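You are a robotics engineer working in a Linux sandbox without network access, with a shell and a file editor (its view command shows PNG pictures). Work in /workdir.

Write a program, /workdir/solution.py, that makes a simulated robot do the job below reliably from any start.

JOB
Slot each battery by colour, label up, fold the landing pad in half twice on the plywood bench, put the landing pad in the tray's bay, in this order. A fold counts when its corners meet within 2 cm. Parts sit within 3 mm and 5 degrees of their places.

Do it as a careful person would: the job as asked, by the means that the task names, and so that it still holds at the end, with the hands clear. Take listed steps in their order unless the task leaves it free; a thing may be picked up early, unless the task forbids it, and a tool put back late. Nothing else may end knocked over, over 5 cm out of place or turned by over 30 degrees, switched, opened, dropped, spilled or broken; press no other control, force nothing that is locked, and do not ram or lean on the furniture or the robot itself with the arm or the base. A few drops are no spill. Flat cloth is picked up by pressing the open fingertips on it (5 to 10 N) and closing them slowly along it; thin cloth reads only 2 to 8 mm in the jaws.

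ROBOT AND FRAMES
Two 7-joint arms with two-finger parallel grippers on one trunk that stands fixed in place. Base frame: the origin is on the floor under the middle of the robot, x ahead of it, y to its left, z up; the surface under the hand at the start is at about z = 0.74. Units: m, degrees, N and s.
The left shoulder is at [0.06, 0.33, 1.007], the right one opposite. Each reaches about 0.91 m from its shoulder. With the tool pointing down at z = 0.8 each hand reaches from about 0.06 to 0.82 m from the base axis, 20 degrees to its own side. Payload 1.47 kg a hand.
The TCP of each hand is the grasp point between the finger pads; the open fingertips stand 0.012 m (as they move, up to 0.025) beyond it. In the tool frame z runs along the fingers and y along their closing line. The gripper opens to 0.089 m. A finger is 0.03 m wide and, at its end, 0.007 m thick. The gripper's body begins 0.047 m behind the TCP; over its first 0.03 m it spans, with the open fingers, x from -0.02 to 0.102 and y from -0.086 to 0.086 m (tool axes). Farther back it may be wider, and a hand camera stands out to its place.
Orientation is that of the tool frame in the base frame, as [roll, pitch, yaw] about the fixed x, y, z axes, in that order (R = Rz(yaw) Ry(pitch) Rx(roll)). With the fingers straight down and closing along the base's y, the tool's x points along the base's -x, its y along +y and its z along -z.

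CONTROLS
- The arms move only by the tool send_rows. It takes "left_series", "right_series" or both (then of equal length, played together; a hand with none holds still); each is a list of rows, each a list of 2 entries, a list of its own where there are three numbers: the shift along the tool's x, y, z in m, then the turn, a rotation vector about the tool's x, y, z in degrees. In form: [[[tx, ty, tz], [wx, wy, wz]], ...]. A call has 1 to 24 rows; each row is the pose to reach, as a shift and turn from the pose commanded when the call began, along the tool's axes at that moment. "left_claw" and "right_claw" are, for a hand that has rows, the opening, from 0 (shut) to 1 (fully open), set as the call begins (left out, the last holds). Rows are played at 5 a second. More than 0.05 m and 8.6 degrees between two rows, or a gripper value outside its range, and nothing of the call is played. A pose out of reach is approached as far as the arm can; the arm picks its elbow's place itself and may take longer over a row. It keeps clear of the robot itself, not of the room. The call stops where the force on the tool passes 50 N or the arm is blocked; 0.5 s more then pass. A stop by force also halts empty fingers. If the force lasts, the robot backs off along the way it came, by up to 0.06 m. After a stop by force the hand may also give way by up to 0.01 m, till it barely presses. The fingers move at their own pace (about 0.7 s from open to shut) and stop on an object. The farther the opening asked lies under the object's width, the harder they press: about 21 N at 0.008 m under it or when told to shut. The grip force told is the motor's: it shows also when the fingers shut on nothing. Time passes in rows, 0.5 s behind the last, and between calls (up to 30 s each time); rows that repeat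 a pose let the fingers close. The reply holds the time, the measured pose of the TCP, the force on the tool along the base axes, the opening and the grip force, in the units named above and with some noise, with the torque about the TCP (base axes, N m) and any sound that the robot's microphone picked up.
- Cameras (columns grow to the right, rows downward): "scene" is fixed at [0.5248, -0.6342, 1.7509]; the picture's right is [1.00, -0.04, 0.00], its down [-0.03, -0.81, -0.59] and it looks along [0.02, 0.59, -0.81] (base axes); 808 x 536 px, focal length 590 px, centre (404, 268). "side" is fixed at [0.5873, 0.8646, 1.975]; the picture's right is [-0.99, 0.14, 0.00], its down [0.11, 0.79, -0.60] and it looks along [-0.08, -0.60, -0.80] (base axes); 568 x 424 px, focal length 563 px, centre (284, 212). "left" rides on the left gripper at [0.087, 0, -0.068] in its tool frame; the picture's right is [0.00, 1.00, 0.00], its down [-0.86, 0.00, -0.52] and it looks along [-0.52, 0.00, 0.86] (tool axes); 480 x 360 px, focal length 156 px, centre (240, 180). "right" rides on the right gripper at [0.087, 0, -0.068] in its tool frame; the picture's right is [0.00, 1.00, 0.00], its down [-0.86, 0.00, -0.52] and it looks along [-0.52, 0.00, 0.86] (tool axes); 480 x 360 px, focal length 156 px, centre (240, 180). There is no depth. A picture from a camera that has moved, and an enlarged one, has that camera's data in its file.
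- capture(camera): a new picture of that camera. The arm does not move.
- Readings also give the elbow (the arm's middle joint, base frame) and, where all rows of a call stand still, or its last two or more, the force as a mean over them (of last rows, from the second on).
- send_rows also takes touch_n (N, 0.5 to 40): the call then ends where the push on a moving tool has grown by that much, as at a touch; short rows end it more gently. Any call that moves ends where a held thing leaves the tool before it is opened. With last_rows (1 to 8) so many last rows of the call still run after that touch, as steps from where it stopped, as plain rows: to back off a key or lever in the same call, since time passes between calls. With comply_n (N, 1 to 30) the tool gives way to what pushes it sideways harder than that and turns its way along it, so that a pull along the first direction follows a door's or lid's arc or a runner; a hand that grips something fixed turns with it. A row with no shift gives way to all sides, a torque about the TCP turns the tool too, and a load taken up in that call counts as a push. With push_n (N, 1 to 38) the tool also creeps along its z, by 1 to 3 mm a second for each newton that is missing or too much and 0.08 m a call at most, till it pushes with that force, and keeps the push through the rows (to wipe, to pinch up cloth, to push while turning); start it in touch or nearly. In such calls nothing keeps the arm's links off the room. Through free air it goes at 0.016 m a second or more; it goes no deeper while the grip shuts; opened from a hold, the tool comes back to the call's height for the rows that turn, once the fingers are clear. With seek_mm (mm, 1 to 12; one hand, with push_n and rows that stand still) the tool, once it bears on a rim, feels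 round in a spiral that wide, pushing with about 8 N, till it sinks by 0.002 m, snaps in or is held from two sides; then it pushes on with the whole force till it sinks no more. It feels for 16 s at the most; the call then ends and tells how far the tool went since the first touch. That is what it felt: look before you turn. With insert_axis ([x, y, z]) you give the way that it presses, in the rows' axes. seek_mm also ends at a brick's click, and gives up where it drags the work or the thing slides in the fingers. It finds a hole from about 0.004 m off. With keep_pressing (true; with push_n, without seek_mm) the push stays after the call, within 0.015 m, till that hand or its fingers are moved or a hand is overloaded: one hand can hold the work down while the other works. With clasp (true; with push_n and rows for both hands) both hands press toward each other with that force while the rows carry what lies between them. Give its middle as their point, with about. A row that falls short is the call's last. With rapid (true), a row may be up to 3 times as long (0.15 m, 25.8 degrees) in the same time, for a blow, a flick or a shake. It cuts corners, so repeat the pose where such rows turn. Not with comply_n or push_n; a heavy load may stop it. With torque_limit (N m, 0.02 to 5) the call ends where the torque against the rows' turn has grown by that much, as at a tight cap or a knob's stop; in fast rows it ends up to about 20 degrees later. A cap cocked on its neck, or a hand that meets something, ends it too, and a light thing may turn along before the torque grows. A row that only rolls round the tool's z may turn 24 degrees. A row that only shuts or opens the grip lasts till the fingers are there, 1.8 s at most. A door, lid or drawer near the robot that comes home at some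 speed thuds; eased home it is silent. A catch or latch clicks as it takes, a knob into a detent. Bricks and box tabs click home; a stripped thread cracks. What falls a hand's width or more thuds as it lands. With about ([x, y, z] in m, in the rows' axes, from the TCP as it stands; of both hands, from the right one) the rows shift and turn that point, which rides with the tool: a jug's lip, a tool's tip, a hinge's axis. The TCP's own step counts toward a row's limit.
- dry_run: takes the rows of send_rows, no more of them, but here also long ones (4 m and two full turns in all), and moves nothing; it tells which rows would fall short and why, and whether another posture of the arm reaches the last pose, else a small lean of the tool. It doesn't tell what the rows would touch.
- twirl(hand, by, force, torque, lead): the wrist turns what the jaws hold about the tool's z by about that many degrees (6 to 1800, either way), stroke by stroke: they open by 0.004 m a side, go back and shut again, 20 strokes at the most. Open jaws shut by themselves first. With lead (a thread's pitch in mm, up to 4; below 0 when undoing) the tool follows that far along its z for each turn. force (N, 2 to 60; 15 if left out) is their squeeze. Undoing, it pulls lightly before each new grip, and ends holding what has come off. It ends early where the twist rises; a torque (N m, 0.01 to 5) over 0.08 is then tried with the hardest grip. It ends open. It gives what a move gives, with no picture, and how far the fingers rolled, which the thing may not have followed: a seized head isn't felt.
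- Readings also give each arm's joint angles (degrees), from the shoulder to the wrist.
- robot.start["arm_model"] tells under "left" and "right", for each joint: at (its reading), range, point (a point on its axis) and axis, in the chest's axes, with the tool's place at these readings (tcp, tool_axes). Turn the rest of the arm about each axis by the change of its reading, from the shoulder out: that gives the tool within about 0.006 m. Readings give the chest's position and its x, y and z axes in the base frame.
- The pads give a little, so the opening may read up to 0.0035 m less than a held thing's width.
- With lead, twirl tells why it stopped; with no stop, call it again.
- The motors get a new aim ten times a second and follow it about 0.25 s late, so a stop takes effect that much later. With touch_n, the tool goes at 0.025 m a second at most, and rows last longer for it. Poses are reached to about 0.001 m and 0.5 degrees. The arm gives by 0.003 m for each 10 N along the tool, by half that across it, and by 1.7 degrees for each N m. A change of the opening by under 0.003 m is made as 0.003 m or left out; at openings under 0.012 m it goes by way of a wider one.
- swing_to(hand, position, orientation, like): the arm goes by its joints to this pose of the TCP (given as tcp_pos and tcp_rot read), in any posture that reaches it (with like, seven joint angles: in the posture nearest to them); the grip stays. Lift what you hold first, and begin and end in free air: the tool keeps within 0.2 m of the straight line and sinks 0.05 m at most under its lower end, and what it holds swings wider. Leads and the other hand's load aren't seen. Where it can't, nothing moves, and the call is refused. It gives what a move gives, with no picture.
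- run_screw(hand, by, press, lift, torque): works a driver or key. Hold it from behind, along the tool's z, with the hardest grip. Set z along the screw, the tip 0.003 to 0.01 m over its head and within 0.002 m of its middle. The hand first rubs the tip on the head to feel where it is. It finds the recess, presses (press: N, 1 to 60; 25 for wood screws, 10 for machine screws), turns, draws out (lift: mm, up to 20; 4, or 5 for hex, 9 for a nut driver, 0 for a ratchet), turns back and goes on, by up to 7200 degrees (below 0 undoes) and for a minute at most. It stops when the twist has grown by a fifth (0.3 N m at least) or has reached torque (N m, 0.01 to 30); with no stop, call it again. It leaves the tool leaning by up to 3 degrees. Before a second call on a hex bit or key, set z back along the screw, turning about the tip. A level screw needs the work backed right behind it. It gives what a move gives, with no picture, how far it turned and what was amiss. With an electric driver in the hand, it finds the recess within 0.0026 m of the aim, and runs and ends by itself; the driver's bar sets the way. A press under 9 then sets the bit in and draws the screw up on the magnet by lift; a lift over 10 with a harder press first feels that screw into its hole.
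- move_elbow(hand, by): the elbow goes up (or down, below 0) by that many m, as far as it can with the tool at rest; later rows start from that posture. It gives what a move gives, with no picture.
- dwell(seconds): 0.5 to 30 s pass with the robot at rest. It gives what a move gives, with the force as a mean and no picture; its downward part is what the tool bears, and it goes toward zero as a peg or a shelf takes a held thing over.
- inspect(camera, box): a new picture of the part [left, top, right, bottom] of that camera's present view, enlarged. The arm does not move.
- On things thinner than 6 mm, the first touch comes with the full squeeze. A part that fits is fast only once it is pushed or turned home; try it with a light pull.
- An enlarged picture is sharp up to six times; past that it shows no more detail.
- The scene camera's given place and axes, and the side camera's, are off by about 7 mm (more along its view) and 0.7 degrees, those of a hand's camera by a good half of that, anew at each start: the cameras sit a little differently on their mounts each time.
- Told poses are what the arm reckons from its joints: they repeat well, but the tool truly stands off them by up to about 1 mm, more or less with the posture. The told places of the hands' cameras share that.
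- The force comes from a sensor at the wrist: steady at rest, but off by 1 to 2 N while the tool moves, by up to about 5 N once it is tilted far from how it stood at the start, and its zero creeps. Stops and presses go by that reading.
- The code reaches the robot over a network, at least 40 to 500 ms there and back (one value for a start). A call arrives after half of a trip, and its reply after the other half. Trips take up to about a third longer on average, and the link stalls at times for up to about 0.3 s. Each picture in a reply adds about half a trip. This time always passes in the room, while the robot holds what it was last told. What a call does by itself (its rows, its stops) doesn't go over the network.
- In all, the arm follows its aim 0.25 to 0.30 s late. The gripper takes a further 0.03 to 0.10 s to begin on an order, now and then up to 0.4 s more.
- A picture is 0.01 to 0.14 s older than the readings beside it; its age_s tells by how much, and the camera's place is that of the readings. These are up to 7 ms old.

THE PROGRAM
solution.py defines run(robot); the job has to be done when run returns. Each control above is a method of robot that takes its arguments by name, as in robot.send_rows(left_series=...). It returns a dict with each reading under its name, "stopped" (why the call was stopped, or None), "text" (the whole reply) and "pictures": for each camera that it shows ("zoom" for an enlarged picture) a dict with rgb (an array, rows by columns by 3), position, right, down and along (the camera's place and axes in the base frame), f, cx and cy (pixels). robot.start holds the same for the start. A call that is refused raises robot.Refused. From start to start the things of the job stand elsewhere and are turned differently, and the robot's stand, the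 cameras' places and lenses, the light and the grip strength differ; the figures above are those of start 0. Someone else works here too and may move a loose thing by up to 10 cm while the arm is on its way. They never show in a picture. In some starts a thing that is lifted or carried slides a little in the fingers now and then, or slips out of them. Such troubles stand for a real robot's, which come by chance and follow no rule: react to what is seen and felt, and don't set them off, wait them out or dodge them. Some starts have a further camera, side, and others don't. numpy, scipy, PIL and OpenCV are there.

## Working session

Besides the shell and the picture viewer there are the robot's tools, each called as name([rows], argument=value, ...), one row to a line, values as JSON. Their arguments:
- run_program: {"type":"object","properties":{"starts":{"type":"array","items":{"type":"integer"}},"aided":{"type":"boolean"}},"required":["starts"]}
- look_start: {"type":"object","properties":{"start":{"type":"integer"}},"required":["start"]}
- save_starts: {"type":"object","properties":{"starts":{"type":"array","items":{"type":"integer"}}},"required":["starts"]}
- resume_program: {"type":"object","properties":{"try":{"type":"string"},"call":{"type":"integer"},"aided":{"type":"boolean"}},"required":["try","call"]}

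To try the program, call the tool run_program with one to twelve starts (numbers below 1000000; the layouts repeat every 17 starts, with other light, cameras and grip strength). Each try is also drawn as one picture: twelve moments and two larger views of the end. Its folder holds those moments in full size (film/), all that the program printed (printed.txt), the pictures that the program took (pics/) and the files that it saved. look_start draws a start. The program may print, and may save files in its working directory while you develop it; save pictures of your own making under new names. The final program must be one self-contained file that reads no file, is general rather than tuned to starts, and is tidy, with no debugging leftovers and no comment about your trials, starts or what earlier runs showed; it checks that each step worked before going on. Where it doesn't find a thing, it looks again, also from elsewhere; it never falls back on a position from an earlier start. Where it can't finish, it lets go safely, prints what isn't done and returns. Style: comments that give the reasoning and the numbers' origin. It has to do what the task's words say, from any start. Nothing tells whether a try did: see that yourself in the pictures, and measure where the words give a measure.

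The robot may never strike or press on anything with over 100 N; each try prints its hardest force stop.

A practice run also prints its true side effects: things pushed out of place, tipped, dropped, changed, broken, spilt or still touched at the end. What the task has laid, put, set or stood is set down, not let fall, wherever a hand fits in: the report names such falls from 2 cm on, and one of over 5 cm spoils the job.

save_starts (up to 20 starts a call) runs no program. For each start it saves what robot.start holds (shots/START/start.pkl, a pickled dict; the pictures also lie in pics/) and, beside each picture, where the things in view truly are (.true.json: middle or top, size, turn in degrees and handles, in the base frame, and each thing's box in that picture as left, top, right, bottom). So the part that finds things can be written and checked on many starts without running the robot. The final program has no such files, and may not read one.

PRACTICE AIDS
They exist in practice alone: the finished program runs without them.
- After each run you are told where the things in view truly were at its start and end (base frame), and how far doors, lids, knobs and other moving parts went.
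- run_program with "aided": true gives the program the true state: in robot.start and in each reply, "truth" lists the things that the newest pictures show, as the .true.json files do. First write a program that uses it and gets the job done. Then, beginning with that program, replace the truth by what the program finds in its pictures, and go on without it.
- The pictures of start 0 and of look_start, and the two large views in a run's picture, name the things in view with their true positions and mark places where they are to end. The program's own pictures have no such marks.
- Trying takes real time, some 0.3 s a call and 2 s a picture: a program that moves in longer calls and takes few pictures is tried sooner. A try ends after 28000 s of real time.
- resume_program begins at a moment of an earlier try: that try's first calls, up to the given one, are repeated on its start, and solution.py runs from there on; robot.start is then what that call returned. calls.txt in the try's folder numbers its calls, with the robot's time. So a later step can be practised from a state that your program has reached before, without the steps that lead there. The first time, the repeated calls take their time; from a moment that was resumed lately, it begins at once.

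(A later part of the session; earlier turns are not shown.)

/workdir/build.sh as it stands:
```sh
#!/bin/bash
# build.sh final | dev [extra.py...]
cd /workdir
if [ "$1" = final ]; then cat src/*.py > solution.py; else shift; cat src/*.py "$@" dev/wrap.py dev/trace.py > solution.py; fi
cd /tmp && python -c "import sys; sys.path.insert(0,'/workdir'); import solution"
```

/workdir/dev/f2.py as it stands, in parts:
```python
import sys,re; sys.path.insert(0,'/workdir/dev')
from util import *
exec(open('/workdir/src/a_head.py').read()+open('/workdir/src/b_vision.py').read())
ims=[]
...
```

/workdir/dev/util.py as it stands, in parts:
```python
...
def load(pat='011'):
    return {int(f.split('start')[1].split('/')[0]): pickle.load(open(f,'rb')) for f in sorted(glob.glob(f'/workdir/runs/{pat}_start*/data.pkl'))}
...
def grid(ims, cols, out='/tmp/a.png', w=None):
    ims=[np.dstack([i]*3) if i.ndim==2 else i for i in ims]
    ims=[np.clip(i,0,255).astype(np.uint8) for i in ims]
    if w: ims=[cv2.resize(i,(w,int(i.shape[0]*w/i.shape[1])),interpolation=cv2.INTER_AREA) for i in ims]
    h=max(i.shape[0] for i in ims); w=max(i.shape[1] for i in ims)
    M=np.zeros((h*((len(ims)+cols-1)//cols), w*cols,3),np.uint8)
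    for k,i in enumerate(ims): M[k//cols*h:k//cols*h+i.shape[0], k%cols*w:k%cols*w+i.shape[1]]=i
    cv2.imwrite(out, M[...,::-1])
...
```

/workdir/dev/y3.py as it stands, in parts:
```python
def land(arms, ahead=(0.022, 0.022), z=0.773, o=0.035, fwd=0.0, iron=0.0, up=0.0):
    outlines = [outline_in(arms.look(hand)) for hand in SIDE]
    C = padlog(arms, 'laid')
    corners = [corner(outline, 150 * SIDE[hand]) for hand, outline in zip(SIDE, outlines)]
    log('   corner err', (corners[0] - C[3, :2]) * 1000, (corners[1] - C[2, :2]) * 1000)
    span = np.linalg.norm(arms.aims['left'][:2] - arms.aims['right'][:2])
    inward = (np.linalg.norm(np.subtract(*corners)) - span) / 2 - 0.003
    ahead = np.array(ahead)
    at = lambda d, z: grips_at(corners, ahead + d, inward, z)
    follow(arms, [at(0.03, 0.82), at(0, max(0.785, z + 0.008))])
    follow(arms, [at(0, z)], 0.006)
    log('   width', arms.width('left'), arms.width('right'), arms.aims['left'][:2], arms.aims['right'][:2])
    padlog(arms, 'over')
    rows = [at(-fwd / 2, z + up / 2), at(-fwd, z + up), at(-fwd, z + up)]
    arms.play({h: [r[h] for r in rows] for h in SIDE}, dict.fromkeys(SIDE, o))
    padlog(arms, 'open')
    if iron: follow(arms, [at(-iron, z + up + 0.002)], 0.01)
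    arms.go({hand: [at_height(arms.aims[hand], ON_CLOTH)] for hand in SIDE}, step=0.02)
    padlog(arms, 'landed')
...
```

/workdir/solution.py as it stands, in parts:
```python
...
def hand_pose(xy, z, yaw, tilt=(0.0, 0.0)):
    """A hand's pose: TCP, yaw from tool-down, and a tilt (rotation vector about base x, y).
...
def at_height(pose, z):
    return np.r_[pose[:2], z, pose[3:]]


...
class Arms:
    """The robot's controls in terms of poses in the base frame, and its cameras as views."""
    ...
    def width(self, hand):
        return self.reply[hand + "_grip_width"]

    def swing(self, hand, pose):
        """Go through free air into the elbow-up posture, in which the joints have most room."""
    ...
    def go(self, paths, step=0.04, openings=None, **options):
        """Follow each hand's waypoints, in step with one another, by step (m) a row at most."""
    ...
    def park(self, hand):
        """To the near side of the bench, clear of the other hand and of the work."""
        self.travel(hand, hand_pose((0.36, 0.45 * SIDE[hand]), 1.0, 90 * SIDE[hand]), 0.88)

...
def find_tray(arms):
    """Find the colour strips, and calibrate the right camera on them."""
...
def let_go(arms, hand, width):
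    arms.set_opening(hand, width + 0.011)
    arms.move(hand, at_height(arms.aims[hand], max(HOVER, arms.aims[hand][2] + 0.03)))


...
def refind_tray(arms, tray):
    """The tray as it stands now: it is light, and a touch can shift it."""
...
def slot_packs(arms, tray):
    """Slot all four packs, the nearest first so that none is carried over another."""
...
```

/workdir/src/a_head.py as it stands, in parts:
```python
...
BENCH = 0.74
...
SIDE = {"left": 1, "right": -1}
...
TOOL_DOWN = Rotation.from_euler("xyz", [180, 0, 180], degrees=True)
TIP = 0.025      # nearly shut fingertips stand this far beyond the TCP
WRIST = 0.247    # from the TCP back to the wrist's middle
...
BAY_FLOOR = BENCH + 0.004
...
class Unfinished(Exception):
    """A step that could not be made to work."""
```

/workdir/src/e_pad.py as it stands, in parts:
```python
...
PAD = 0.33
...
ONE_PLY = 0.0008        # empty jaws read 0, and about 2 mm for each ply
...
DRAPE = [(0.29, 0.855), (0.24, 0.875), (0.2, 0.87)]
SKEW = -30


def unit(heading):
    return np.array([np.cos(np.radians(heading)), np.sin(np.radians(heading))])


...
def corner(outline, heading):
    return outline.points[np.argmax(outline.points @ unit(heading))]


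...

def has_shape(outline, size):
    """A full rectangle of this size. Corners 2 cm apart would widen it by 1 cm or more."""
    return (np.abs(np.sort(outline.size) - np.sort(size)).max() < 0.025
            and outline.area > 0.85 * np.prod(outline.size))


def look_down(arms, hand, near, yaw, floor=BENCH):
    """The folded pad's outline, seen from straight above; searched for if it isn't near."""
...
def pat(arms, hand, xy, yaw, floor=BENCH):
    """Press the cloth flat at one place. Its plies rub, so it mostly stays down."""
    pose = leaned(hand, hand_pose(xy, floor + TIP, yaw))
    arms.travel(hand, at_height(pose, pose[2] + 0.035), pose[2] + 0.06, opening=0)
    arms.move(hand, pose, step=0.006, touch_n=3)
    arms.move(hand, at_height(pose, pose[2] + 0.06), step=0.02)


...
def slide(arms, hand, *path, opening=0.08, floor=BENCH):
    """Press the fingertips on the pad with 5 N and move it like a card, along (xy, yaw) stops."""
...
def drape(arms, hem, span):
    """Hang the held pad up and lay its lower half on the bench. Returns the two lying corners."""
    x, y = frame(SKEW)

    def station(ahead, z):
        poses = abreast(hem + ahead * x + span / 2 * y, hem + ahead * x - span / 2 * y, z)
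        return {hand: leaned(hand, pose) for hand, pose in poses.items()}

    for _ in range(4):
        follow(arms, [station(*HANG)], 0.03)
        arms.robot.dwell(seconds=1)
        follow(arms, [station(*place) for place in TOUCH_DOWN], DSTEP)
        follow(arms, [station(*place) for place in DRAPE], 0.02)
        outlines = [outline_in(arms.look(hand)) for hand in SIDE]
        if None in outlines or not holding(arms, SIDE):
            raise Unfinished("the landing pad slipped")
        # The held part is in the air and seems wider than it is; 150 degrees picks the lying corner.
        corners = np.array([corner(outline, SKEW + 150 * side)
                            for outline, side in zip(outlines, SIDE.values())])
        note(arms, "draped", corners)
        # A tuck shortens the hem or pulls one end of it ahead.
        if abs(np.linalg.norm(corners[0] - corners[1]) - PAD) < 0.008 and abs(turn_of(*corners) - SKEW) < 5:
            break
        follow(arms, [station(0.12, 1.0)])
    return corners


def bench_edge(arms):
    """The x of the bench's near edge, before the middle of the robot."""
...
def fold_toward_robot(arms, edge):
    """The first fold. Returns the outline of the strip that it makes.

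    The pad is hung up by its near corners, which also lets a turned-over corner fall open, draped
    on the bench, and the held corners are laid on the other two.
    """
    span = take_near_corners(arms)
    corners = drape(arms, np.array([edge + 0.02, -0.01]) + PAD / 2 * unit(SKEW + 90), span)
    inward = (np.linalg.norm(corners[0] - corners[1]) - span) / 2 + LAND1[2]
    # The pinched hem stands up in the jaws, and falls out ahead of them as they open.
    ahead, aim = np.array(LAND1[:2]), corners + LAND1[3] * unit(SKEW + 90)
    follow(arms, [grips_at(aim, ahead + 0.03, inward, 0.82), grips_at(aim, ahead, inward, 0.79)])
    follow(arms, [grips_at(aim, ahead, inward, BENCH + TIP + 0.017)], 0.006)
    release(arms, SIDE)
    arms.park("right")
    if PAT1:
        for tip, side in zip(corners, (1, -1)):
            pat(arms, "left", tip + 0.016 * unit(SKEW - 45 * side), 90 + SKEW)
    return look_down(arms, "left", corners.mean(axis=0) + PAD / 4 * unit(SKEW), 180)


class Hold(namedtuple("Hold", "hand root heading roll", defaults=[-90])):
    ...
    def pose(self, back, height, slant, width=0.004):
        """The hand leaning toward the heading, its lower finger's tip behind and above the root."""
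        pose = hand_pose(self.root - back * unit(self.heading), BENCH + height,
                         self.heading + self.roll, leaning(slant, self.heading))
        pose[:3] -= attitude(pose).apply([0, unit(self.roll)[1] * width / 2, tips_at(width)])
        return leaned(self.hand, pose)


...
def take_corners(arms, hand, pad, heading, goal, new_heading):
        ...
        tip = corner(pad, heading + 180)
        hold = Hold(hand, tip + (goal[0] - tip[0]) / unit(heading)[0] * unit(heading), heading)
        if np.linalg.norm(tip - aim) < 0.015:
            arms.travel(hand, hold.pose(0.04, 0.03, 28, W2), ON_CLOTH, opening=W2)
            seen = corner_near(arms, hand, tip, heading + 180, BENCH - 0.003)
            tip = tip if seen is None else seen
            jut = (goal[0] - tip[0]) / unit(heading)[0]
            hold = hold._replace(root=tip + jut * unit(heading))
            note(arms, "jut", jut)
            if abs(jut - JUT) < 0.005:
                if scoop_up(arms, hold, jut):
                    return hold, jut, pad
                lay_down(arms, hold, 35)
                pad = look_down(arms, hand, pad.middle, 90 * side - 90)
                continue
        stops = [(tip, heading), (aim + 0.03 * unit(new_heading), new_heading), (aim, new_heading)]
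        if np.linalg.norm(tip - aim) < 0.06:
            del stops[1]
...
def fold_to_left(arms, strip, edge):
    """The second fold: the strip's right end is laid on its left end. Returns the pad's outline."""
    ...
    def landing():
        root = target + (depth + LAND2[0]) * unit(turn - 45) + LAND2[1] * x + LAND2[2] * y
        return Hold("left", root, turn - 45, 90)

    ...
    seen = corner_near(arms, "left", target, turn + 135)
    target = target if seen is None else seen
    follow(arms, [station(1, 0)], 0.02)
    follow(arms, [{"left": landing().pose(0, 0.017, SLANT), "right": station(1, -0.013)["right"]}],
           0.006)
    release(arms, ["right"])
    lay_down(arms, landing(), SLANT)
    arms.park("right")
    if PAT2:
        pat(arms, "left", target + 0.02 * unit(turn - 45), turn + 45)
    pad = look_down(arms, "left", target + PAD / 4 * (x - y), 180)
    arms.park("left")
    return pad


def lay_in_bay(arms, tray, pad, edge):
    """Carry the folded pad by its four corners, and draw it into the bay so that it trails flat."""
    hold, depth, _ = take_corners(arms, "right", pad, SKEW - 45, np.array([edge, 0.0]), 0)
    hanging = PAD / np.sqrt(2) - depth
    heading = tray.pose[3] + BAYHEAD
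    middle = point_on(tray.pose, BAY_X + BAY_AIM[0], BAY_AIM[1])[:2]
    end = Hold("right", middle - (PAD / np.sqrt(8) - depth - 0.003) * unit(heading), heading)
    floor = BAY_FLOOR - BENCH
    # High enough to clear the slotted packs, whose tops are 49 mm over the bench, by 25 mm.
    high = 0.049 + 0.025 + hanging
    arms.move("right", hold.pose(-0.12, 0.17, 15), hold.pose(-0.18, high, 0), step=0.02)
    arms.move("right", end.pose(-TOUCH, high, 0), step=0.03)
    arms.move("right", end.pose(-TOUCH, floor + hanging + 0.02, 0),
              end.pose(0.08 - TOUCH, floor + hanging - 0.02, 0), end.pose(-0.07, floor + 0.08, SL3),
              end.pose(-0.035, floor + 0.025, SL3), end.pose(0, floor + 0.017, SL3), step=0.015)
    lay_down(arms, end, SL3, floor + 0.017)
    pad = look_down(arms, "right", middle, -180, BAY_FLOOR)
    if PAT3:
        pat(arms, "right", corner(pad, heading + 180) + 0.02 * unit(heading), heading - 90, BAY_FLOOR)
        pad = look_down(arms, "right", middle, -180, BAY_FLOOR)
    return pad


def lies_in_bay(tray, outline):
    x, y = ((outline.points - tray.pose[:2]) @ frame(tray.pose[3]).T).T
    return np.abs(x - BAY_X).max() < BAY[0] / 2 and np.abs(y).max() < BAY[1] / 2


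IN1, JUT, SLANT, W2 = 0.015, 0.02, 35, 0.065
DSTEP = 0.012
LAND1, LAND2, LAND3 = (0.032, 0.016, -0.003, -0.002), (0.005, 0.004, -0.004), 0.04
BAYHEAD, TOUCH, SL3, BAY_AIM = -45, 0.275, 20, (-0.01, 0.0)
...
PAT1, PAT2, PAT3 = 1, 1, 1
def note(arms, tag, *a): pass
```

```bash
cd /workdir; python - <<'E'
import re
p='src/e_pad.py'; s=open(p).read()
def rep(a,b,n=1):
    global s
    assert s.count(a)>=1,(a)
    s=s.replace(a,b)
s=s[:s.index("IN1, JUT, SLANT, W2 =")].rstrip()+"\n"
rep('''SKEW = -30
''','''# The folding is turned by this much, so that only the pad's right corner comes to the bench's edge.
SKEW = -30
JUT = 0.02              # corners stick out straight by this much; farther out they droop
SCOOP = 0.065           # opening in which the upper finger clears the pad as the lower one rises
SLANT = 35              # lean for laying cloth down; beyond 45 the gripper's body meets the bench
BAY_X, BAY = 0.208, (0.264, 0.302)   # the bay's middle in the tray's frame, and its size
''')
rep("IN1","FINGER / 2"); rep("W2","SCOOP"); rep("DSTEP","0.012")
rep("(0.015, 0.015), FINGER / 2","(0.015, 0.015), FINGER / 2")
rep('''        note(arms, "draped", corners)\n''','')
rep('''            note(arms, "jut", jut)\n''','')
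rep("span) / 2 + LAND1[2]","span) / 2 - 0.003")
rep("ahead, aim = np.array(LAND1[:2]), corners + LAND1[3] * unit(SKEW + 90)","ahead, aim = np.array([0.033, 0.016]), corners - 0.002 * unit(SKEW + 90)")
rep('''    if PAT1:
        for tip, side in zip(corners, (1, -1)):
            pat(arms, "left", tip + 0.016 * unit(SKEW - 45 * side), 90 + SKEW)
''','''    for tip, side in zip(corners, (1, -1)):
        pat(arms, "left", tip + 0.016 * unit(SKEW - 45 * side), 90 + SKEW)
''')
rep("(depth + LAND2[0]) * unit(turn - 45) + LAND2[1] * x + LAND2[2] * y","(depth + 0.005) * unit(turn - 45) + 0.001 * x - 0.004 * y")
rep("LAND3","0.04")
rep('''    if PAT2:
        pat(arms, "left", target + 0.02''','''    pat(arms, "left", target + 0.02''')
rep("tray.pose[3] + BAYHEAD","tray.pose[3] - 45")
rep("BAY_X + BAY_AIM[0], BAY_AIM[1])","BAY_X - 0.01)")
rep("0.08 - TOUCH","-0.195"); rep("-TOUCH","-0.275"); rep("SL3","20")
rep('''    if PAT3:
        pat(arms, "right", corner(pad, heading + 180) + 0.02 * unit(heading), heading - 90, BAY_FLOOR)
        pad = look_down(arms, "right", middle, -180, BAY_FLOOR)
    return pad
''','''    pat(arms, "right", corner(pad, heading + 180) + 0.02 * unit(heading), heading - 90, BAY_FLOOR)
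    for _ in range(3):
        pad = look_down(arms, "right", middle, -180, BAY_FLOOR)
        if lies_in_bay(tray, pad):
            return pad
        slide(arms, "right", (pad.middle, -180), (middle, -180), floor=BAY_FLOOR)
    raise Unfinished("the landing pad isn't all inside the bay")
''')
rep('''def has_shape(outline, size):
    """A full rectangle of this size. Corners 2 cm apart would widen it by 1 cm or more."""
    return (np.abs(np.sort(outline.size) - np.sort(size)).max() < 0.025
            and outline.area > 0.85 * np.prod(outline.size))
''','''def check_fold(outline, size):
    """A folded pad is a full rectangle of this size, and about 1 cm more for its blurred border."""
    if (np.abs(np.sort(outline.size) - np.sort(size) - 0.007).max() > 0.03
            or outline.area < 0.85 * np.prod(outline.size)):
        raise Unfinished("the landing pad's corners don't meet")
''')
open(p,'w').write(s)
p='src/a_head.py'; s=open(p).read()
rep("TIP = 0.025 ","FINGER = 0.03    # its width\nTIP = 0.025 ")
open(p,'w').write(s)
open('src/f_main.py','w').write('''

# ---------------------------------------------------------------- the job

def stand_clear(arms):
    """Set down whatever the hands still hold, and take them away from the work."""
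    held = [hand for hand in SIDE
            if arms.reply[hand + "_finger_force"] > 2 and arms.width(hand) > ONE_PLY]
    if held:
        arms.go({hand: [at_height(arms.aims[hand], BENCH + 0.035)] for hand in held}, 0.01, touch_n=3)
    for hand in held:
        let_go(arms, hand, arms.width(hand))
    for hand in SIDE:
        arms.park(hand)


def run(robot):
    arms = Arms(robot)
    todo = ["slotting the packs", "the first fold", "the second fold", "laying the pad in the bay"]
    try:
        arms.swing("left", hand_pose((0.36, 0.45), 1.0, 90))
        tray = slot_packs(arms, find_tray(arms))
        todo.pop(0)
        edge = bench_edge(arms)
        strip = fold_toward_robot(arms, edge)
        check_fold(strip, (PAD, PAD / 2))
        todo.pop(0)
        square = fold_to_left(arms, strip, edge)
        check_fold(square, (PAD / 2, PAD / 2))
        todo.pop(0)
        lay_in_bay(arms, refind_tray(arms, tray), square, edge)
    except Exception as trouble:   # whatever it is, the hands must not stay in the work
        print(f"Stopped: {trouble}. Not done: {', '.join(todo)}.")
    try:
        stand_clear(arms)
    except robot.Refused as trouble:
        print("The hands could not be taken clear:", trouble)
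''')
E
./build.sh final && cp solution.py dev/fallback1.py; grep -n "note\|LAND\|PAT[123]" solution.py
```

```text
(no output)
```

run_program(starts=[102,103,104,106,108,111,113,115])

```text
start 102: the program ran to its end; ended at 548 s after 291 calls; force stops 0; side effects: none; picture: runs/089_start102/film.png
truly, at the start (base frame, m): green flight pack middle [0.62, -0.113, 0.756], turned -98.0 degrees; pink flight pack middle [0.568, -0.027, 0.756], turned -95.0 degrees; white flight pack middle [0.541, -0.11, 0.756], turned -74.0 degrees; blue flight pack middle [0.662, 0.009, 0.756], turned -113.0 degrees; landing pad middle [0.728, 0.26, 0.741], its own corners [[0.603, 0.454, 0.741], [0.539, 0.133, 0.741], [0.864, 0.073, 0.741], [0.789, 0.272, 0.741]], 88% lying open; plywood bench top [0.625, -0.225, 0.74], turned -90.0 degrees; tray's bay top [0.714, -0.35, 0.744], turned -90.0 degrees; grey field tray middle [0.67, -0.35, 0.758], turned -90.0 degrees
truly, at the end (base frame, m): green flight pack middle [0.538, -0.24, 0.772], turned -90.0 degrees; pink flight pack middle [0.538, -0.313, 0.772], turned -90.0 degrees; white flight pack middle [0.538, -0.388, 0.772], turned -90.0 degrees; blue flight pack middle [0.538, -0.462, 0.772], turned -90.0 degrees; landing pad middle [0.695, -0.341, 0.748], its own corners [[0.626, -0.249, 0.746], [0.606, -0.274, 0.748], [0.607, -0.271, 0.749], [0.611, -0.259, 0.745]], 28% lying open; plywood bench top [0.625, -0.225, 0.74], turned -90.0 degrees; tray's bay top [0.714, -0.35, 0.744], turned -90.0 degrees; grey field tray middle [0.67, -0.35, 0.758], turned -90.0 degrees; white lead middle [0.6, 0.635, 0.742]; white plug middle [0.698, 0.595, 0.746], turned -90.0 degrees

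start 103: the program ran to its end; ended at 600 s after 380 calls; force stops 0; side effects: none; picture: runs/089_start103/film.png
truly, at the start (base frame, m): green flight pack middle [0.621, -0.187, 0.756], turned -103.0 degrees; pink flight pack middle [0.532, -0.118, 0.756], turned -58.0 degrees; white flight pack middle [0.527, -0.215, 0.756], turned -88.0 degrees; blue flight pack middle [0.633, -0.062, 0.756], turned -109.0 degrees; landing pad middle [0.607, 0.151, 0.741], its own corners [[0.469, 0.335, 0.741], [0.428, 0.01, 0.741], [0.757, -0.026, 0.741], [0.668, 0.167, 0.741]], 88% lying open; plywood bench top [0.625, -0.325, 0.74], turned -90.0 degrees; tray's bay top [0.714, -0.45, 0.744], turned -90.0 degrees; grey field tray middle [0.67, -0.45, 0.758], turned -90.0 degrees
truly, at the end (base frame, m): green flight pack middle [0.538, -0.339, 0.772], turned -90.0 degrees; pink flight pack middle [0.537, -0.414, 0.772], turned -90.0 degrees; white flight pack middle [0.537, -0.488, 0.772], turned -90.0 degrees; blue flight pack middle [0.537, -0.562, 0.778], turned -90.0 degrees; landing pad middle [0.607, 0.151, 0.741], its own corners [[0.469, 0.335, 0.741], [0.428, 0.01, 0.741], [0.757, -0.026, 0.741], [0.668, 0.167, 0.741]], 88% lying open; plywood bench top [0.625, -0.325, 0.74], turned -90.0 degrees; tray's bay top [0.714, -0.45, 0.744], turned -90.0 degrees; grey field tray middle [0.67, -0.45, 0.758], turned -90.0 degrees; white lead middle [0.6, 0.535, 0.742]; white plug middle [0.698, 0.495, 0.746], turned -90.0 degrees
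Stopped: 1 of the packs aren't in their slots. Not done: slotting the packs, the first fold, the second fold, laying the pad in the bay.

start 104: the program ran to its end; ended at 484 s after 342 calls; force stops 0; side effects: none; picture: runs/089_start104/film.png
truly, at the start (base frame, m): green flight pack middle [0.625, -0.108, 0.756], turned -74.0 degrees; pink flight pack middle [0.543, 0.014, 0.756], turned -91.0 degrees; white flight pack middle [0.549, -0.097, 0.756], turned -73.0 degrees; blue flight pack middle [0.615, 0.042, 0.756], turned -106.0 degrees; landing pad middle [0.62, 0.303, 0.741], its own corners [[0.458, 0.467, 0.741], [0.461, 0.14, 0.741], [0.791, 0.148, 0.741], [0.677, 0.327, 0.741]], 88% lying open; plywood bench top [0.625, -0.225, 0.74], turned -90.0 degrees; tray's bay top [0.714, -0.35, 0.744], turned -90.0 degrees; grey field tray middle [0.67, -0.35, 0.758], turned -90.0 degrees
truly, at the end (base frame, m): green flight pack middle [0.538, -0.24, 0.772], turned -90.0 degrees; pink flight pack middle [0.538, -0.313, 0.772], turned -90.0 degrees; white flight pack middle [0.538, -0.388, 0.772], turned -90.0 degrees; blue flight pack middle [0.538, -0.461, 0.772], turned -90.0 degrees; landing pad middle [0.693, -0.341, 0.748], its own corners [[0.615, -0.257, 0.748], [0.625, -0.265, 0.755], [0.615, -0.267, 0.757], [0.616, -0.259, 0.745]], 26% lying open; plywood bench top [0.625, -0.225, 0.74], turned -90.0 degrees; tray's bay top [0.714, -0.35, 0.744], turned -90.0 degrees; grey field tray middle [0.67, -0.35, 0.758], turned -90.0 degrees; white lead middle [0.6, 0.635, 0.742]; white plug middle [0.698, 0.595, 0.746], turned -90.0 degrees

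start 106: the program ran to its end; ended at 410 s after 280 calls; force stops 0; side effects: none; picture: runs/089_start106/film.png
truly, at the start (base frame, m): green flight pack middle [0.646, -0.225, 0.756], turned -112.0 degrees; pink flight pack middle [0.568, -0.121, 0.756], turned -112.0 degrees; white flight pack middle [0.572, -0.218, 0.756], turned -120.0 degrees; blue flight pack middle [0.651, -0.054, 0.756], turned -75.0 degrees; landing pad middle [0.671, 0.148, 0.741], its own corners [[0.517, 0.318, 0.741], [0.507, -0.009, 0.741], [0.837, -0.014, 0.741], [0.73, 0.169, 0.741]], 88% lying open; plywood bench top [0.625, -0.325, 0.74], turned -90.0 degrees; tray's bay top [0.714, -0.45, 0.744], turned -90.0 degrees; grey field tray middle [0.67, -0.45, 0.758], turned -90.0 degrees
truly, at the end (base frame, m): green flight pack middle [0.538, -0.339, 0.772], turned -90.0 degrees; pink flight pack middle [0.538, -0.414, 0.772], turned -90.0 degrees; white flight pack middle [0.538, -0.488, 0.772], turned -90.0 degrees; blue flight pack middle [0.538, -0.562, 0.772], turned -90.0 degrees; landing pad middle [0.693, -0.442, 0.748], its own corners [[0.619, -0.357, 0.75], [0.621, -0.356, 0.752], [0.621, -0.36, 0.753], [0.623, -0.356, 0.745]], 26% lying open; plywood bench top [0.625, -0.325, 0.74], turned -90.0 degrees; tray's bay top [0.714, -0.45, 0.744], turned -90.0 degrees; grey field tray middle [0.67, -0.45, 0.758], turned -90.0 degrees; white lead middle [0.6, 0.535, 0.742]; yellow lead middle [0.6, 0.68, 0.742]; white plug middle [0.698, 0.495, 0.746], turned -90.0 degrees

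start 108: the program ran to its end; ended at 528 s after 303 calls; force stops 0; side effects: none; picture: runs/089_start108/film.png
truly, at the start (base frame, m): green flight pack middle [0.635, -0.203, 0.756], turned -100.0 degrees; pink flight pack middle [0.571, -0.061, 0.756], turned -113.0 degrees; white flight pack middle [0.563, -0.204, 0.756], turned -72.0 degrees; blue flight pack middle [0.666, -0.069, 0.756], turned -88.0 degrees; landing pad middle [0.719, 0.181, 0.741], its own corners [[0.604, 0.38, 0.741], [0.525, 0.063, 0.741], [0.847, -0.012, 0.741], [0.782, 0.19, 0.741]], 89% lying open; plywood bench top [0.625, -0.325, 0.74], turned -90.0 degrees; tray's bay top [0.714, -0.45, 0.744], turned -90.0 degrees; grey field tray middle [0.67, -0.45, 0.758], turned -90.0 degrees
truly, at the end (base frame, m): green flight pack middle [0.537, -0.34, 0.772], turned -90.0 degrees; pink flight pack middle [0.538, -0.414, 0.772], turned -90.0 degrees; white flight pack middle [0.538, -0.487, 0.772], turned -90.0 degrees; blue flight pack middle [0.538, -0.562, 0.772], turned -90.0 degrees; landing pad middle [0.697, -0.44, 0.748], its own corners [[0.617, -0.358, 0.746], [0.633, -0.363, 0.752], [0.622, -0.364, 0.756], [0.62, -0.356, 0.745]], 26% lying open; plywood bench top [0.625, -0.325, 0.74], turned -90.0 degrees; tray's bay top [0.714, -0.45, 0.744], turned -90.0 degrees; grey field tray middle [0.67, -0.45, 0.758], turned -90.0 degrees; white lead middle [0.6, 0.535, 0.742]; yellow lead middle [0.6, 0.68, 0.742]; white plug middle [0.698, 0.495, 0.746], turned -90.0 degrees; white plug middle [0.698, 0.575, 0.746], turned -90.0 degrees

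start 111: the program ran to its end; ended at 464 s after 280 calls; force stops 0; side effects: none; picture: runs/089_start111/film.png
truly, at the start (base frame, m): green flight pack middle [0.628, -0.166, 0.756], turned -98.0 degrees; pink flight pack middle [0.574, -0.06, 0.756], turned -69.0 degrees; white flight pack middle [0.532, -0.152, 0.756], turned -82.0 degrees; blue flight pack middle [0.639, -0.023, 0.756], turned -81.0 degrees; landing pad middle [0.697, 0.206, 0.741], its own corners [[0.58, 0.405, 0.741], [0.503, 0.086, 0.741], [0.825, 0.014, 0.741], [0.759, 0.216, 0.741]], 88% lying open; plywood bench top [0.625, -0.275, 0.74], turned -90.0 degrees; tray's bay top [0.714, -0.4, 0.744], turned -90.0 degrees; grey field tray middle [0.67, -0.4, 0.758], turned -90.0 degrees
truly, at the end (base frame, m): green flight pack middle [0.538, -0.289, 0.772], turned -90.0 degrees; pink flight pack middle [0.538, -0.364, 0.772], turned -90.0 degrees; white flight pack middle [0.537, -0.438, 0.772], turned -90.0 degrees; blue flight pack middle [0.538, -0.512, 0.772], turned -90.0 degrees; landing pad middle [0.696, -0.39, 0.747], its own corners [[0.618, -0.307, 0.745], [0.621, -0.306, 0.752], [0.621, -0.312, 0.752], [0.619, -0.306, 0.745]], 26% lying open; plywood bench top [0.625, -0.275, 0.74], turned -90.0 degrees; tray's bay top [0.714, -0.4, 0.744], turned -90.0 degrees; grey field tray middle [0.67, -0.4, 0.758], turned -90.0 degrees; white lead middle [0.6, 0.585, 0.742]; white plug middle [0.698, 0.545, 0.746], turned -90.0 degrees

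start 113: the program ran to its end; ended at 456 s after 235 calls; force stops 0; side effects: none; picture: runs/089_start113/film.png
truly, at the start (base frame, m): green flight pack middle [0.627, -0.217, 0.756], turned -97.0 degrees; pink flight pack middle [0.531, -0.084, 0.756], turned -88.0 degrees; white flight pack middle [0.552, -0.174, 0.756], turned -82.0 degrees; blue flight pack middle [0.608, -0.072, 0.756], turned -93.0 degrees; landing pad middle [0.626, 0.127, 0.741], its own corners [[0.451, 0.276, 0.741], [0.483, -0.05, 0.741], [0.811, -0.012, 0.741], [0.682, 0.156, 0.741]], 88% lying open; plywood bench top [0.625, -0.325, 0.74], turned -90.0 degrees; tray's bay top [0.714, -0.45, 0.744], turned -90.0 degrees; grey field tray middle [0.67, -0.45, 0.758], turned -90.0 degrees
truly, at the end (base frame, m): green flight pack middle [0.538, -0.339, 0.772], turned -90.0 degrees; pink flight pack middle [0.537, -0.414, 0.772], turned -90.0 degrees; white flight pack middle [0.537, -0.488, 0.772], turned -90.0 degrees; blue flight pack middle [0.537, -0.562, 0.772], turned -90.0 degrees; landing pad middle [0.698, -0.437, 0.748], its own corners [[0.615, -0.357, 0.748], [0.619, -0.356, 0.752], [0.621, -0.364, 0.752], [0.618, -0.357, 0.745]], 26% lying open; plywood bench top [0.625, -0.325, 0.74], turned -90.0 degrees; tray's bay top [0.714, -0.45, 0.744], turned -90.0 degrees; grey field tray middle [0.67, -0.45, 0.758], turned -90.0 degrees; white lead middle [0.6, 0.535, 0.742]; white plug middle [0.698, 0.495, 0.746], turned -90.0 degrees

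start 115: the program ran to its end; ended at 412 s after 254 calls; force stops 0; side effects: none; picture: runs/089_start115/film.png
truly, at the start (base frame, m): green flight pack middle [0.672, -0.087, 0.756], turned -95.0 degrees; pink flight pack middle [0.522, 0.023, 0.756], turned -79.0 degrees; white flight pack middle [0.521, -0.073, 0.756], turned -81.0 degrees; blue flight pack middle [0.639, 0.076, 0.756], turned -69.0 degrees; landing pad middle [0.696, 0.274, 0.741], its own corners [[0.552, 0.453, 0.741], [0.522, 0.127, 0.741], [0.851, 0.102, 0.741], [0.756, 0.292, 0.741]], 88% lying open; plywood bench top [0.625, -0.175, 0.74], turned -90.0 degrees; tray's bay top [0.714, -0.3, 0.744], turned -90.0 degrees; grey field tray middle [0.67, -0.3, 0.758], turned -90.0 degrees
truly, at the end (base frame, m): green flight pack middle [0.536, -0.19, 0.772], turned -90.0 degrees; pink flight pack middle [0.537, -0.264, 0.772], turned -90.0 degrees; white flight pack middle [0.538, -0.338, 0.772], turned -90.0 degrees; blue flight pack middle [0.538, -0.412, 0.772], turned -90.0 degrees; landing pad middle [0.695, -0.292, 0.747], its own corners [[0.617, -0.209, 0.748], [0.618, -0.211, 0.752], [0.617, -0.216, 0.753], [0.617, -0.209, 0.745]], 26% lying open; plywood bench top [0.625, -0.175, 0.74], turned -90.0 degrees; tray's bay top [0.714, -0.3, 0.744], turned -90.0 degrees; grey field tray middle [0.67, -0.3, 0.758], turned -90.0 degrees; white lead middle [0.6, 0.685, 0.742]
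```

```bash
cd /workdir; wc -l runs/089_start103/calls.txt; sed -n '95,150p' runs/089_start103/calls.txt | cut -c1-150; ls runs/089_start103/pics | wc -l
```

```text
380 runs/089_start103/calls.txt
95 136.8 s capture
96 137.0 s inspect
97 138.3 s send_rows
98 140.8 s send_rows
99 141.9 s send_rows
100 143.2 s send_rows
101 144.8 s send_rows
102 145.0 s capture
103 145.2 s inspect
104 148.1 s send_rows
105 148.3 s capture
106 148.5 s inspect
107 150.5 s send_rows
108 152.7 s send_rows
109 154.4 s send_rows
110 159.0 s send_rows
111 159.2 s capture
112 159.5 s inspect
113 161.5 s send_rows
114 161.7 s capture
115 162.0 s inspect
116 163.2 s send_rows
117 165.7 s send_rows
118 167.3 s send_rows
119 168.5 s send_rows
120 170.0 s send_rows
121 170.2 s capture
122 170.4 s inspect
123 173.4 s send_rows
124 173.6 s capture
125 173.9 s inspect
126 176.5 s send_rows
127 179.5 s send_rows
128 181.2 s send_rows
129 186.9 s send_rows
130 188.1 s send_rows
131 188.3 s capture
132 188.6 s inspect
133 191.1 s send_rows
134 192.9 s send_rows
135 193.9 s send_rows
136 195.4 s send_rows
137 195.7 s capture
138 196.0 s inspect
139 198.2 s send_rows
140 198.4 s capture
141 198.7 s inspect
142 201.1 s send_rows
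143 201.2 s capture
144 206.8 s send_rows
145 207.0 s capture
146 212.7 s send_rows
147 212.9 s capture
148 213.2 s inspect
149 216.3 s send_rows
150 216.6 s capture
418
```

View /workdir/runs/089_start103/film.png

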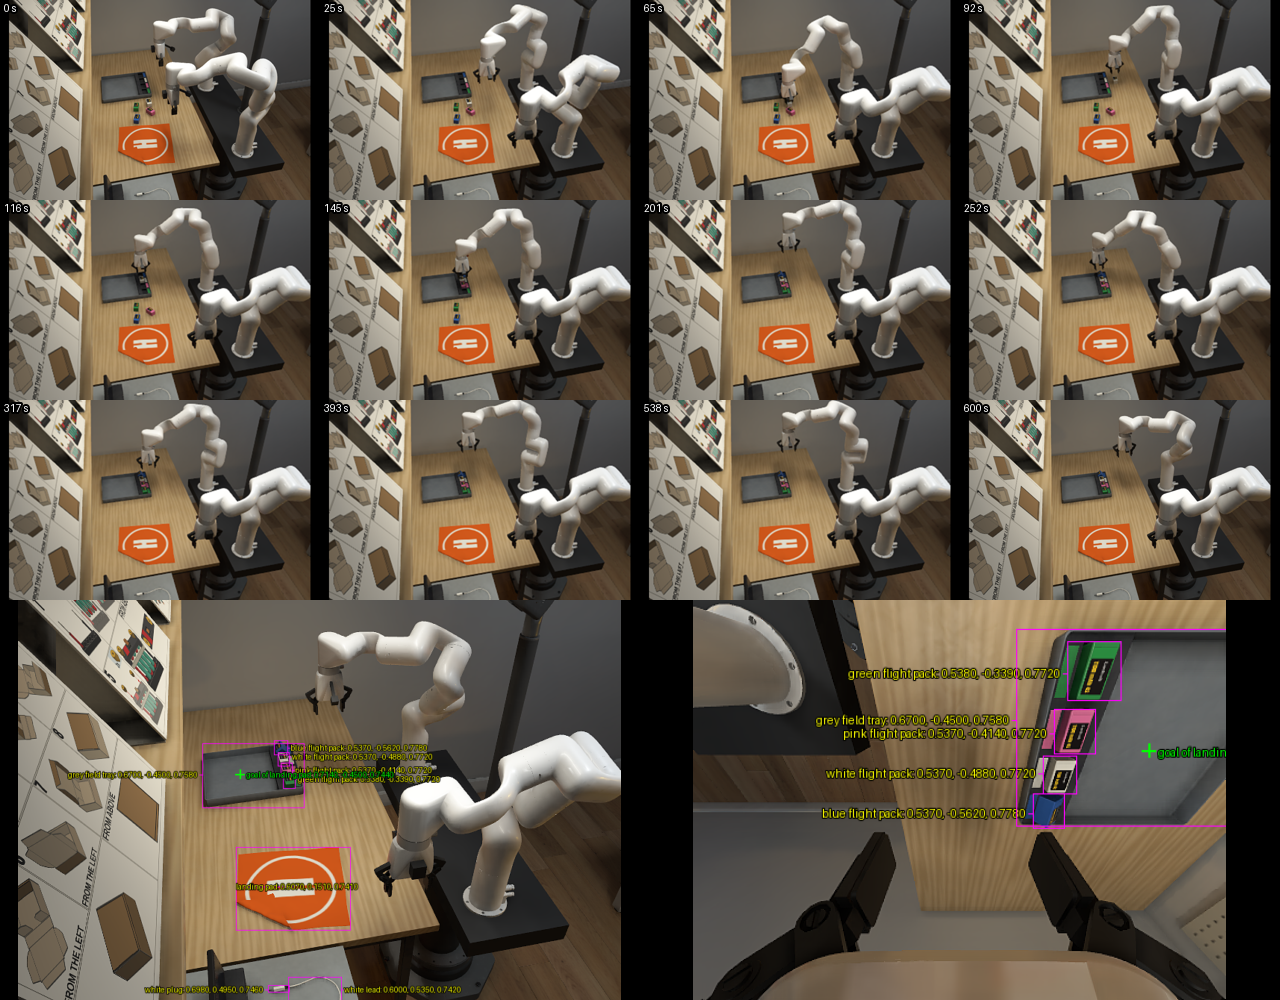

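```bash
cd /workdir; ls runs/089_start103/pics | grep png | sed -n '38,66p' | paste -sd' '; cat dev/util.py
```

```text
087_right.png 088_zoom.png 096_right.png 097_zoom.png 099_right.png 100_zoom.png 107_right.png 108_zoom.png 110_right.png 111_zoom.png 115_right.png 116_zoom.png 124_right.png 125_zoom.png 127_right.png 128_zoom.png 134_right.png 135_zoom.png 138_right.png 139_zoom.png 145_right.png 147_zoom.png 149_right.png 150_zoom.png 157_right.png 158_zoom.png 164_right.png 165_zoom.png 167_right.png
import pickle, glob, numpy as np, cv2
np.set_printoptions(precision=4, suppress=True, linewidth=200)
def load(pat='011'):
    return {int(f.split('start')[1].split('/')[0]): pickle.load(open(f,'rb')) for f in sorted(glob.glob(f'/workdir/runs/{pat}_start*/data.pkl'))}
def truth(D, name):
    for T in [D['start']['truth']]+[d['truth'] for d in D['data']]:
        for t in T:
            if t['name']==name: return t
def grid(ims, cols, out='/tmp/a.png', w=None):
    ims=[np.dstack([i]*3) if i.ndim==2 else i for i in ims]
    ims=[np.clip(i,0,255).astype(np.uint8) for i in ims]
    if w: ims=[cv2.resize(i,(w,int(i.shape[0]*w/i.shape[1])),interpolation=cv2.INTER_AREA) for i in ims]
    h=max(i.shape[0] for i in ims); w=max(i.shape[1] for i in ims)
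    M=np.zeros((h*((len(ims)+cols-1)//cols), w*cols,3),np.uint8)
    for k,i in enumerate(ims): M[k//cols*h:k//cols*h+i.shape[0], k%cols*w:k%cols*w+i.shape[1]]=i
    cv2.imwrite(out, M[...,::-1])
def pics(run):
    return pickle.load(open(f'/workdir/runs/{run}/pics.pkl','rb'))
```

```bash
cd /workdir; cat > dev/sp.py <<'E'
import sys,glob; sys.path.insert(0,'/workdir/dev')
from util import *
# sp.py cols run:n,n ... : pictures out of pics/
ims=[]
for a in sys.argv[2:]:
    r,ns=a.split(':')
    for n in ns.split(','):
        f=glob.glob(f'/workdir/runs/{r}/pics/{int(n):03d}_*.png')[0]
        im=cv2.imread(f)[...,::-1]; im=cv2.resize(im,(400,int(400*im.shape[0]/im.shape[1])),interpolation=cv2.INTER_AREA); cv2.putText(im,f'{r} {f.split("/")[-1]}',(3,14),0,0.45,(0,255,255)); ims.append(im)
grid(ims,int(sys.argv[1]))
E
rm -f /tmp/a.png; python dev/sp.py 3 089_start103:116,125,128,135,139,150; sed -n '110,133p' runs/089_start103/calls.txt | paste -sd' '; python -c "
import json
for n in ('125','128','135'):
    print(json.load(open('/workdir/runs/089_start103/pics/'+n+'_zoom.json')))"
```

```text
110 159.0 s send_rows 111 159.2 s capture 112 159.5 s inspect 113 161.5 s send_rows 114 161.7 s capture 115 162.0 s inspect 116 163.2 s send_rows 117 165.7 s send_rows 118 167.3 s send_rows 119 168.5 s send_rows 120 170.0 s send_rows 121 170.2 s capture 122 170.4 s inspect 123 173.4 s send_rows 124 173.6 s capture 125 173.9 s inspect 126 176.5 s send_rows 127 179.5 s send_rows 128 181.2 s send_rows 129 186.9 s send_rows 130 188.1 s send_rows 131 188.3 s capture 132 188.6 s inspect 133 191.1 s send_rows
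{'position': [0.5351, -0.3259, 0.9335], 'right': [1.0, 0.0031, 0.0005], 'down': [0.0024, -0.8561, 0.5167], 'along': [0.002, -0.5167, -0.8561], 'f': 543.5, 'cx': 231.3, 'cy': 202.7, 'age_s': 0.042}
{'position': [0.641, -0.1016, 0.9178], 'right': [0.969, -0.2471, 0.004], 'down': [-0.2136, -0.8289, 0.5169], 'along': [-0.1244, -0.5018, -0.856], 'f': 462.7, 'cx': 265.3, 'cy': 214.2, 'age_s': 0.035}
{'position': [0.43, -0.2517, 0.8924], 'right': [1.0, 0.0011, -0.0041], 'down': [0.003, -0.8568, 0.5156], 'along': [-0.003, -0.5156, -0.8568], 'f': 311.0, 'cx': 229.0, 'cy': 108.0, 'age_s': 0.046}
```

View /tmp/a.png

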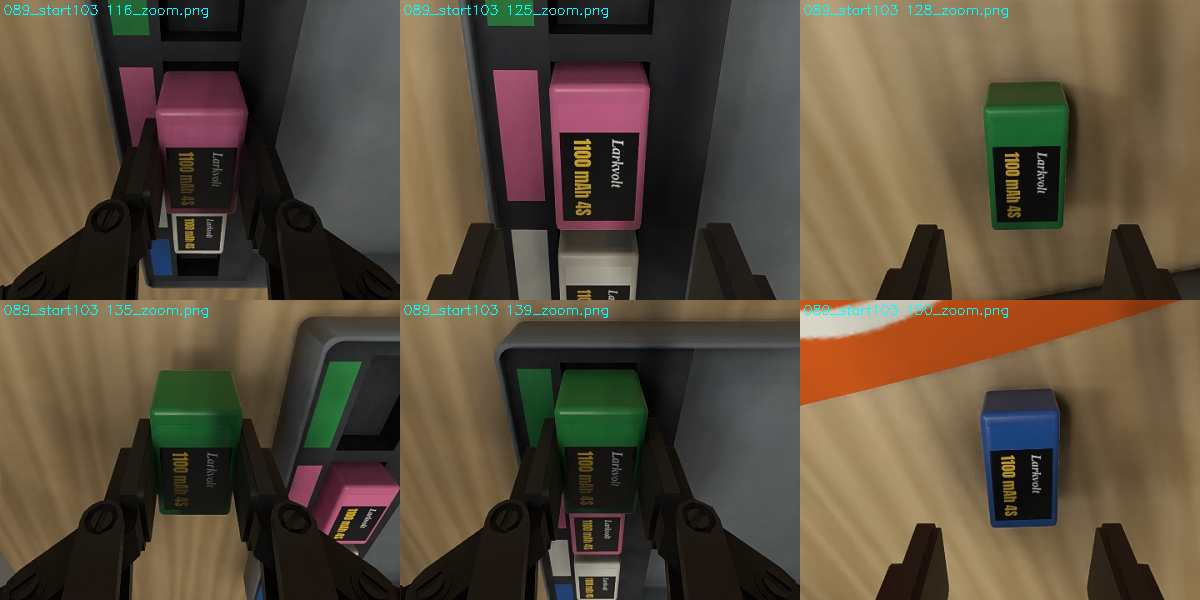

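```bash
cd /workdir; ls runs/089_start103/pics | grep png | sed -n '66,76p' | paste -sd' '; rm -f /tmp/a.png; python dev/sp.py 3 089_start103:158,165,168,$(ls runs/089_start103/pics | grep zoom.png | awk -F_ '$1>168{print $1+0}' | head -3 | paste -sd,)
```

```text
167_right.png 168_zoom.png 170_right.png 173_right.png 176_right.png 177_zoom.png 179_right.png 180_zoom.png 182_right.png 185_right.png 187_right.png
```

View /tmp/a.png

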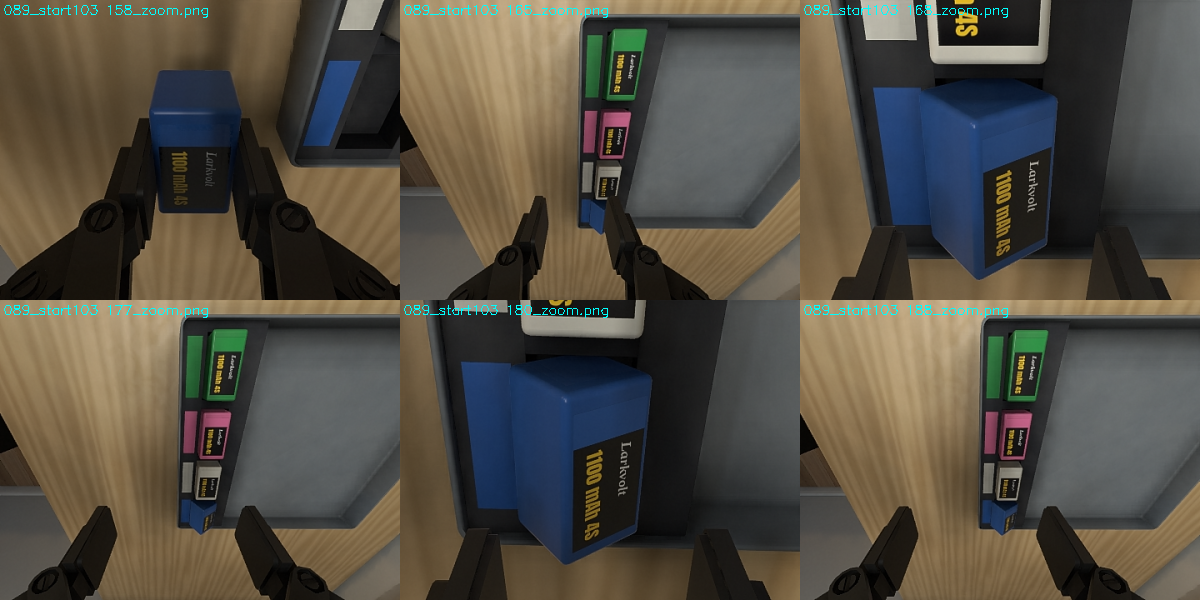

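```bash
cd /workdir; ls runs/089_start102/pics | grep png | tail -48 | paste -sd' '
```

```text
148_right.png 149_zoom.png 151_right.png 152_zoom.png 158_right.png 159_zoom.png 165_right.png 166_zoom.png 168_right.png 169_zoom.png 175_right.png 176_zoom.png 178_right.png 179_zoom.png 185_right.png 187_zoom.png 189_right.png 190_zoom.png 193_left.png 201_left.png 204_left.png 205_zoom.png 206_right.png 207_zoom.png 221_left.png 222_right.png 229_left.png 230_right.png 246_left.png 254_left.png 256_left.png 257_zoom.png 265_left.png 266_zoom.png 269_right.png 270_zoom.png 280_left.png 281_zoom.png 296_left.png 299_right.png 300_zoom.png 308_right.png 310_right.png 311_zoom.png 319_right.png 320_zoom.png 330_right.png 335_right.png
```

```bash
cd /workdir; rm -f /tmp/a.png; python dev/sp.py 4 089_start102:221,222,229,230,246,257,266,281,296,311,320,335
```

```text
(no output)
```

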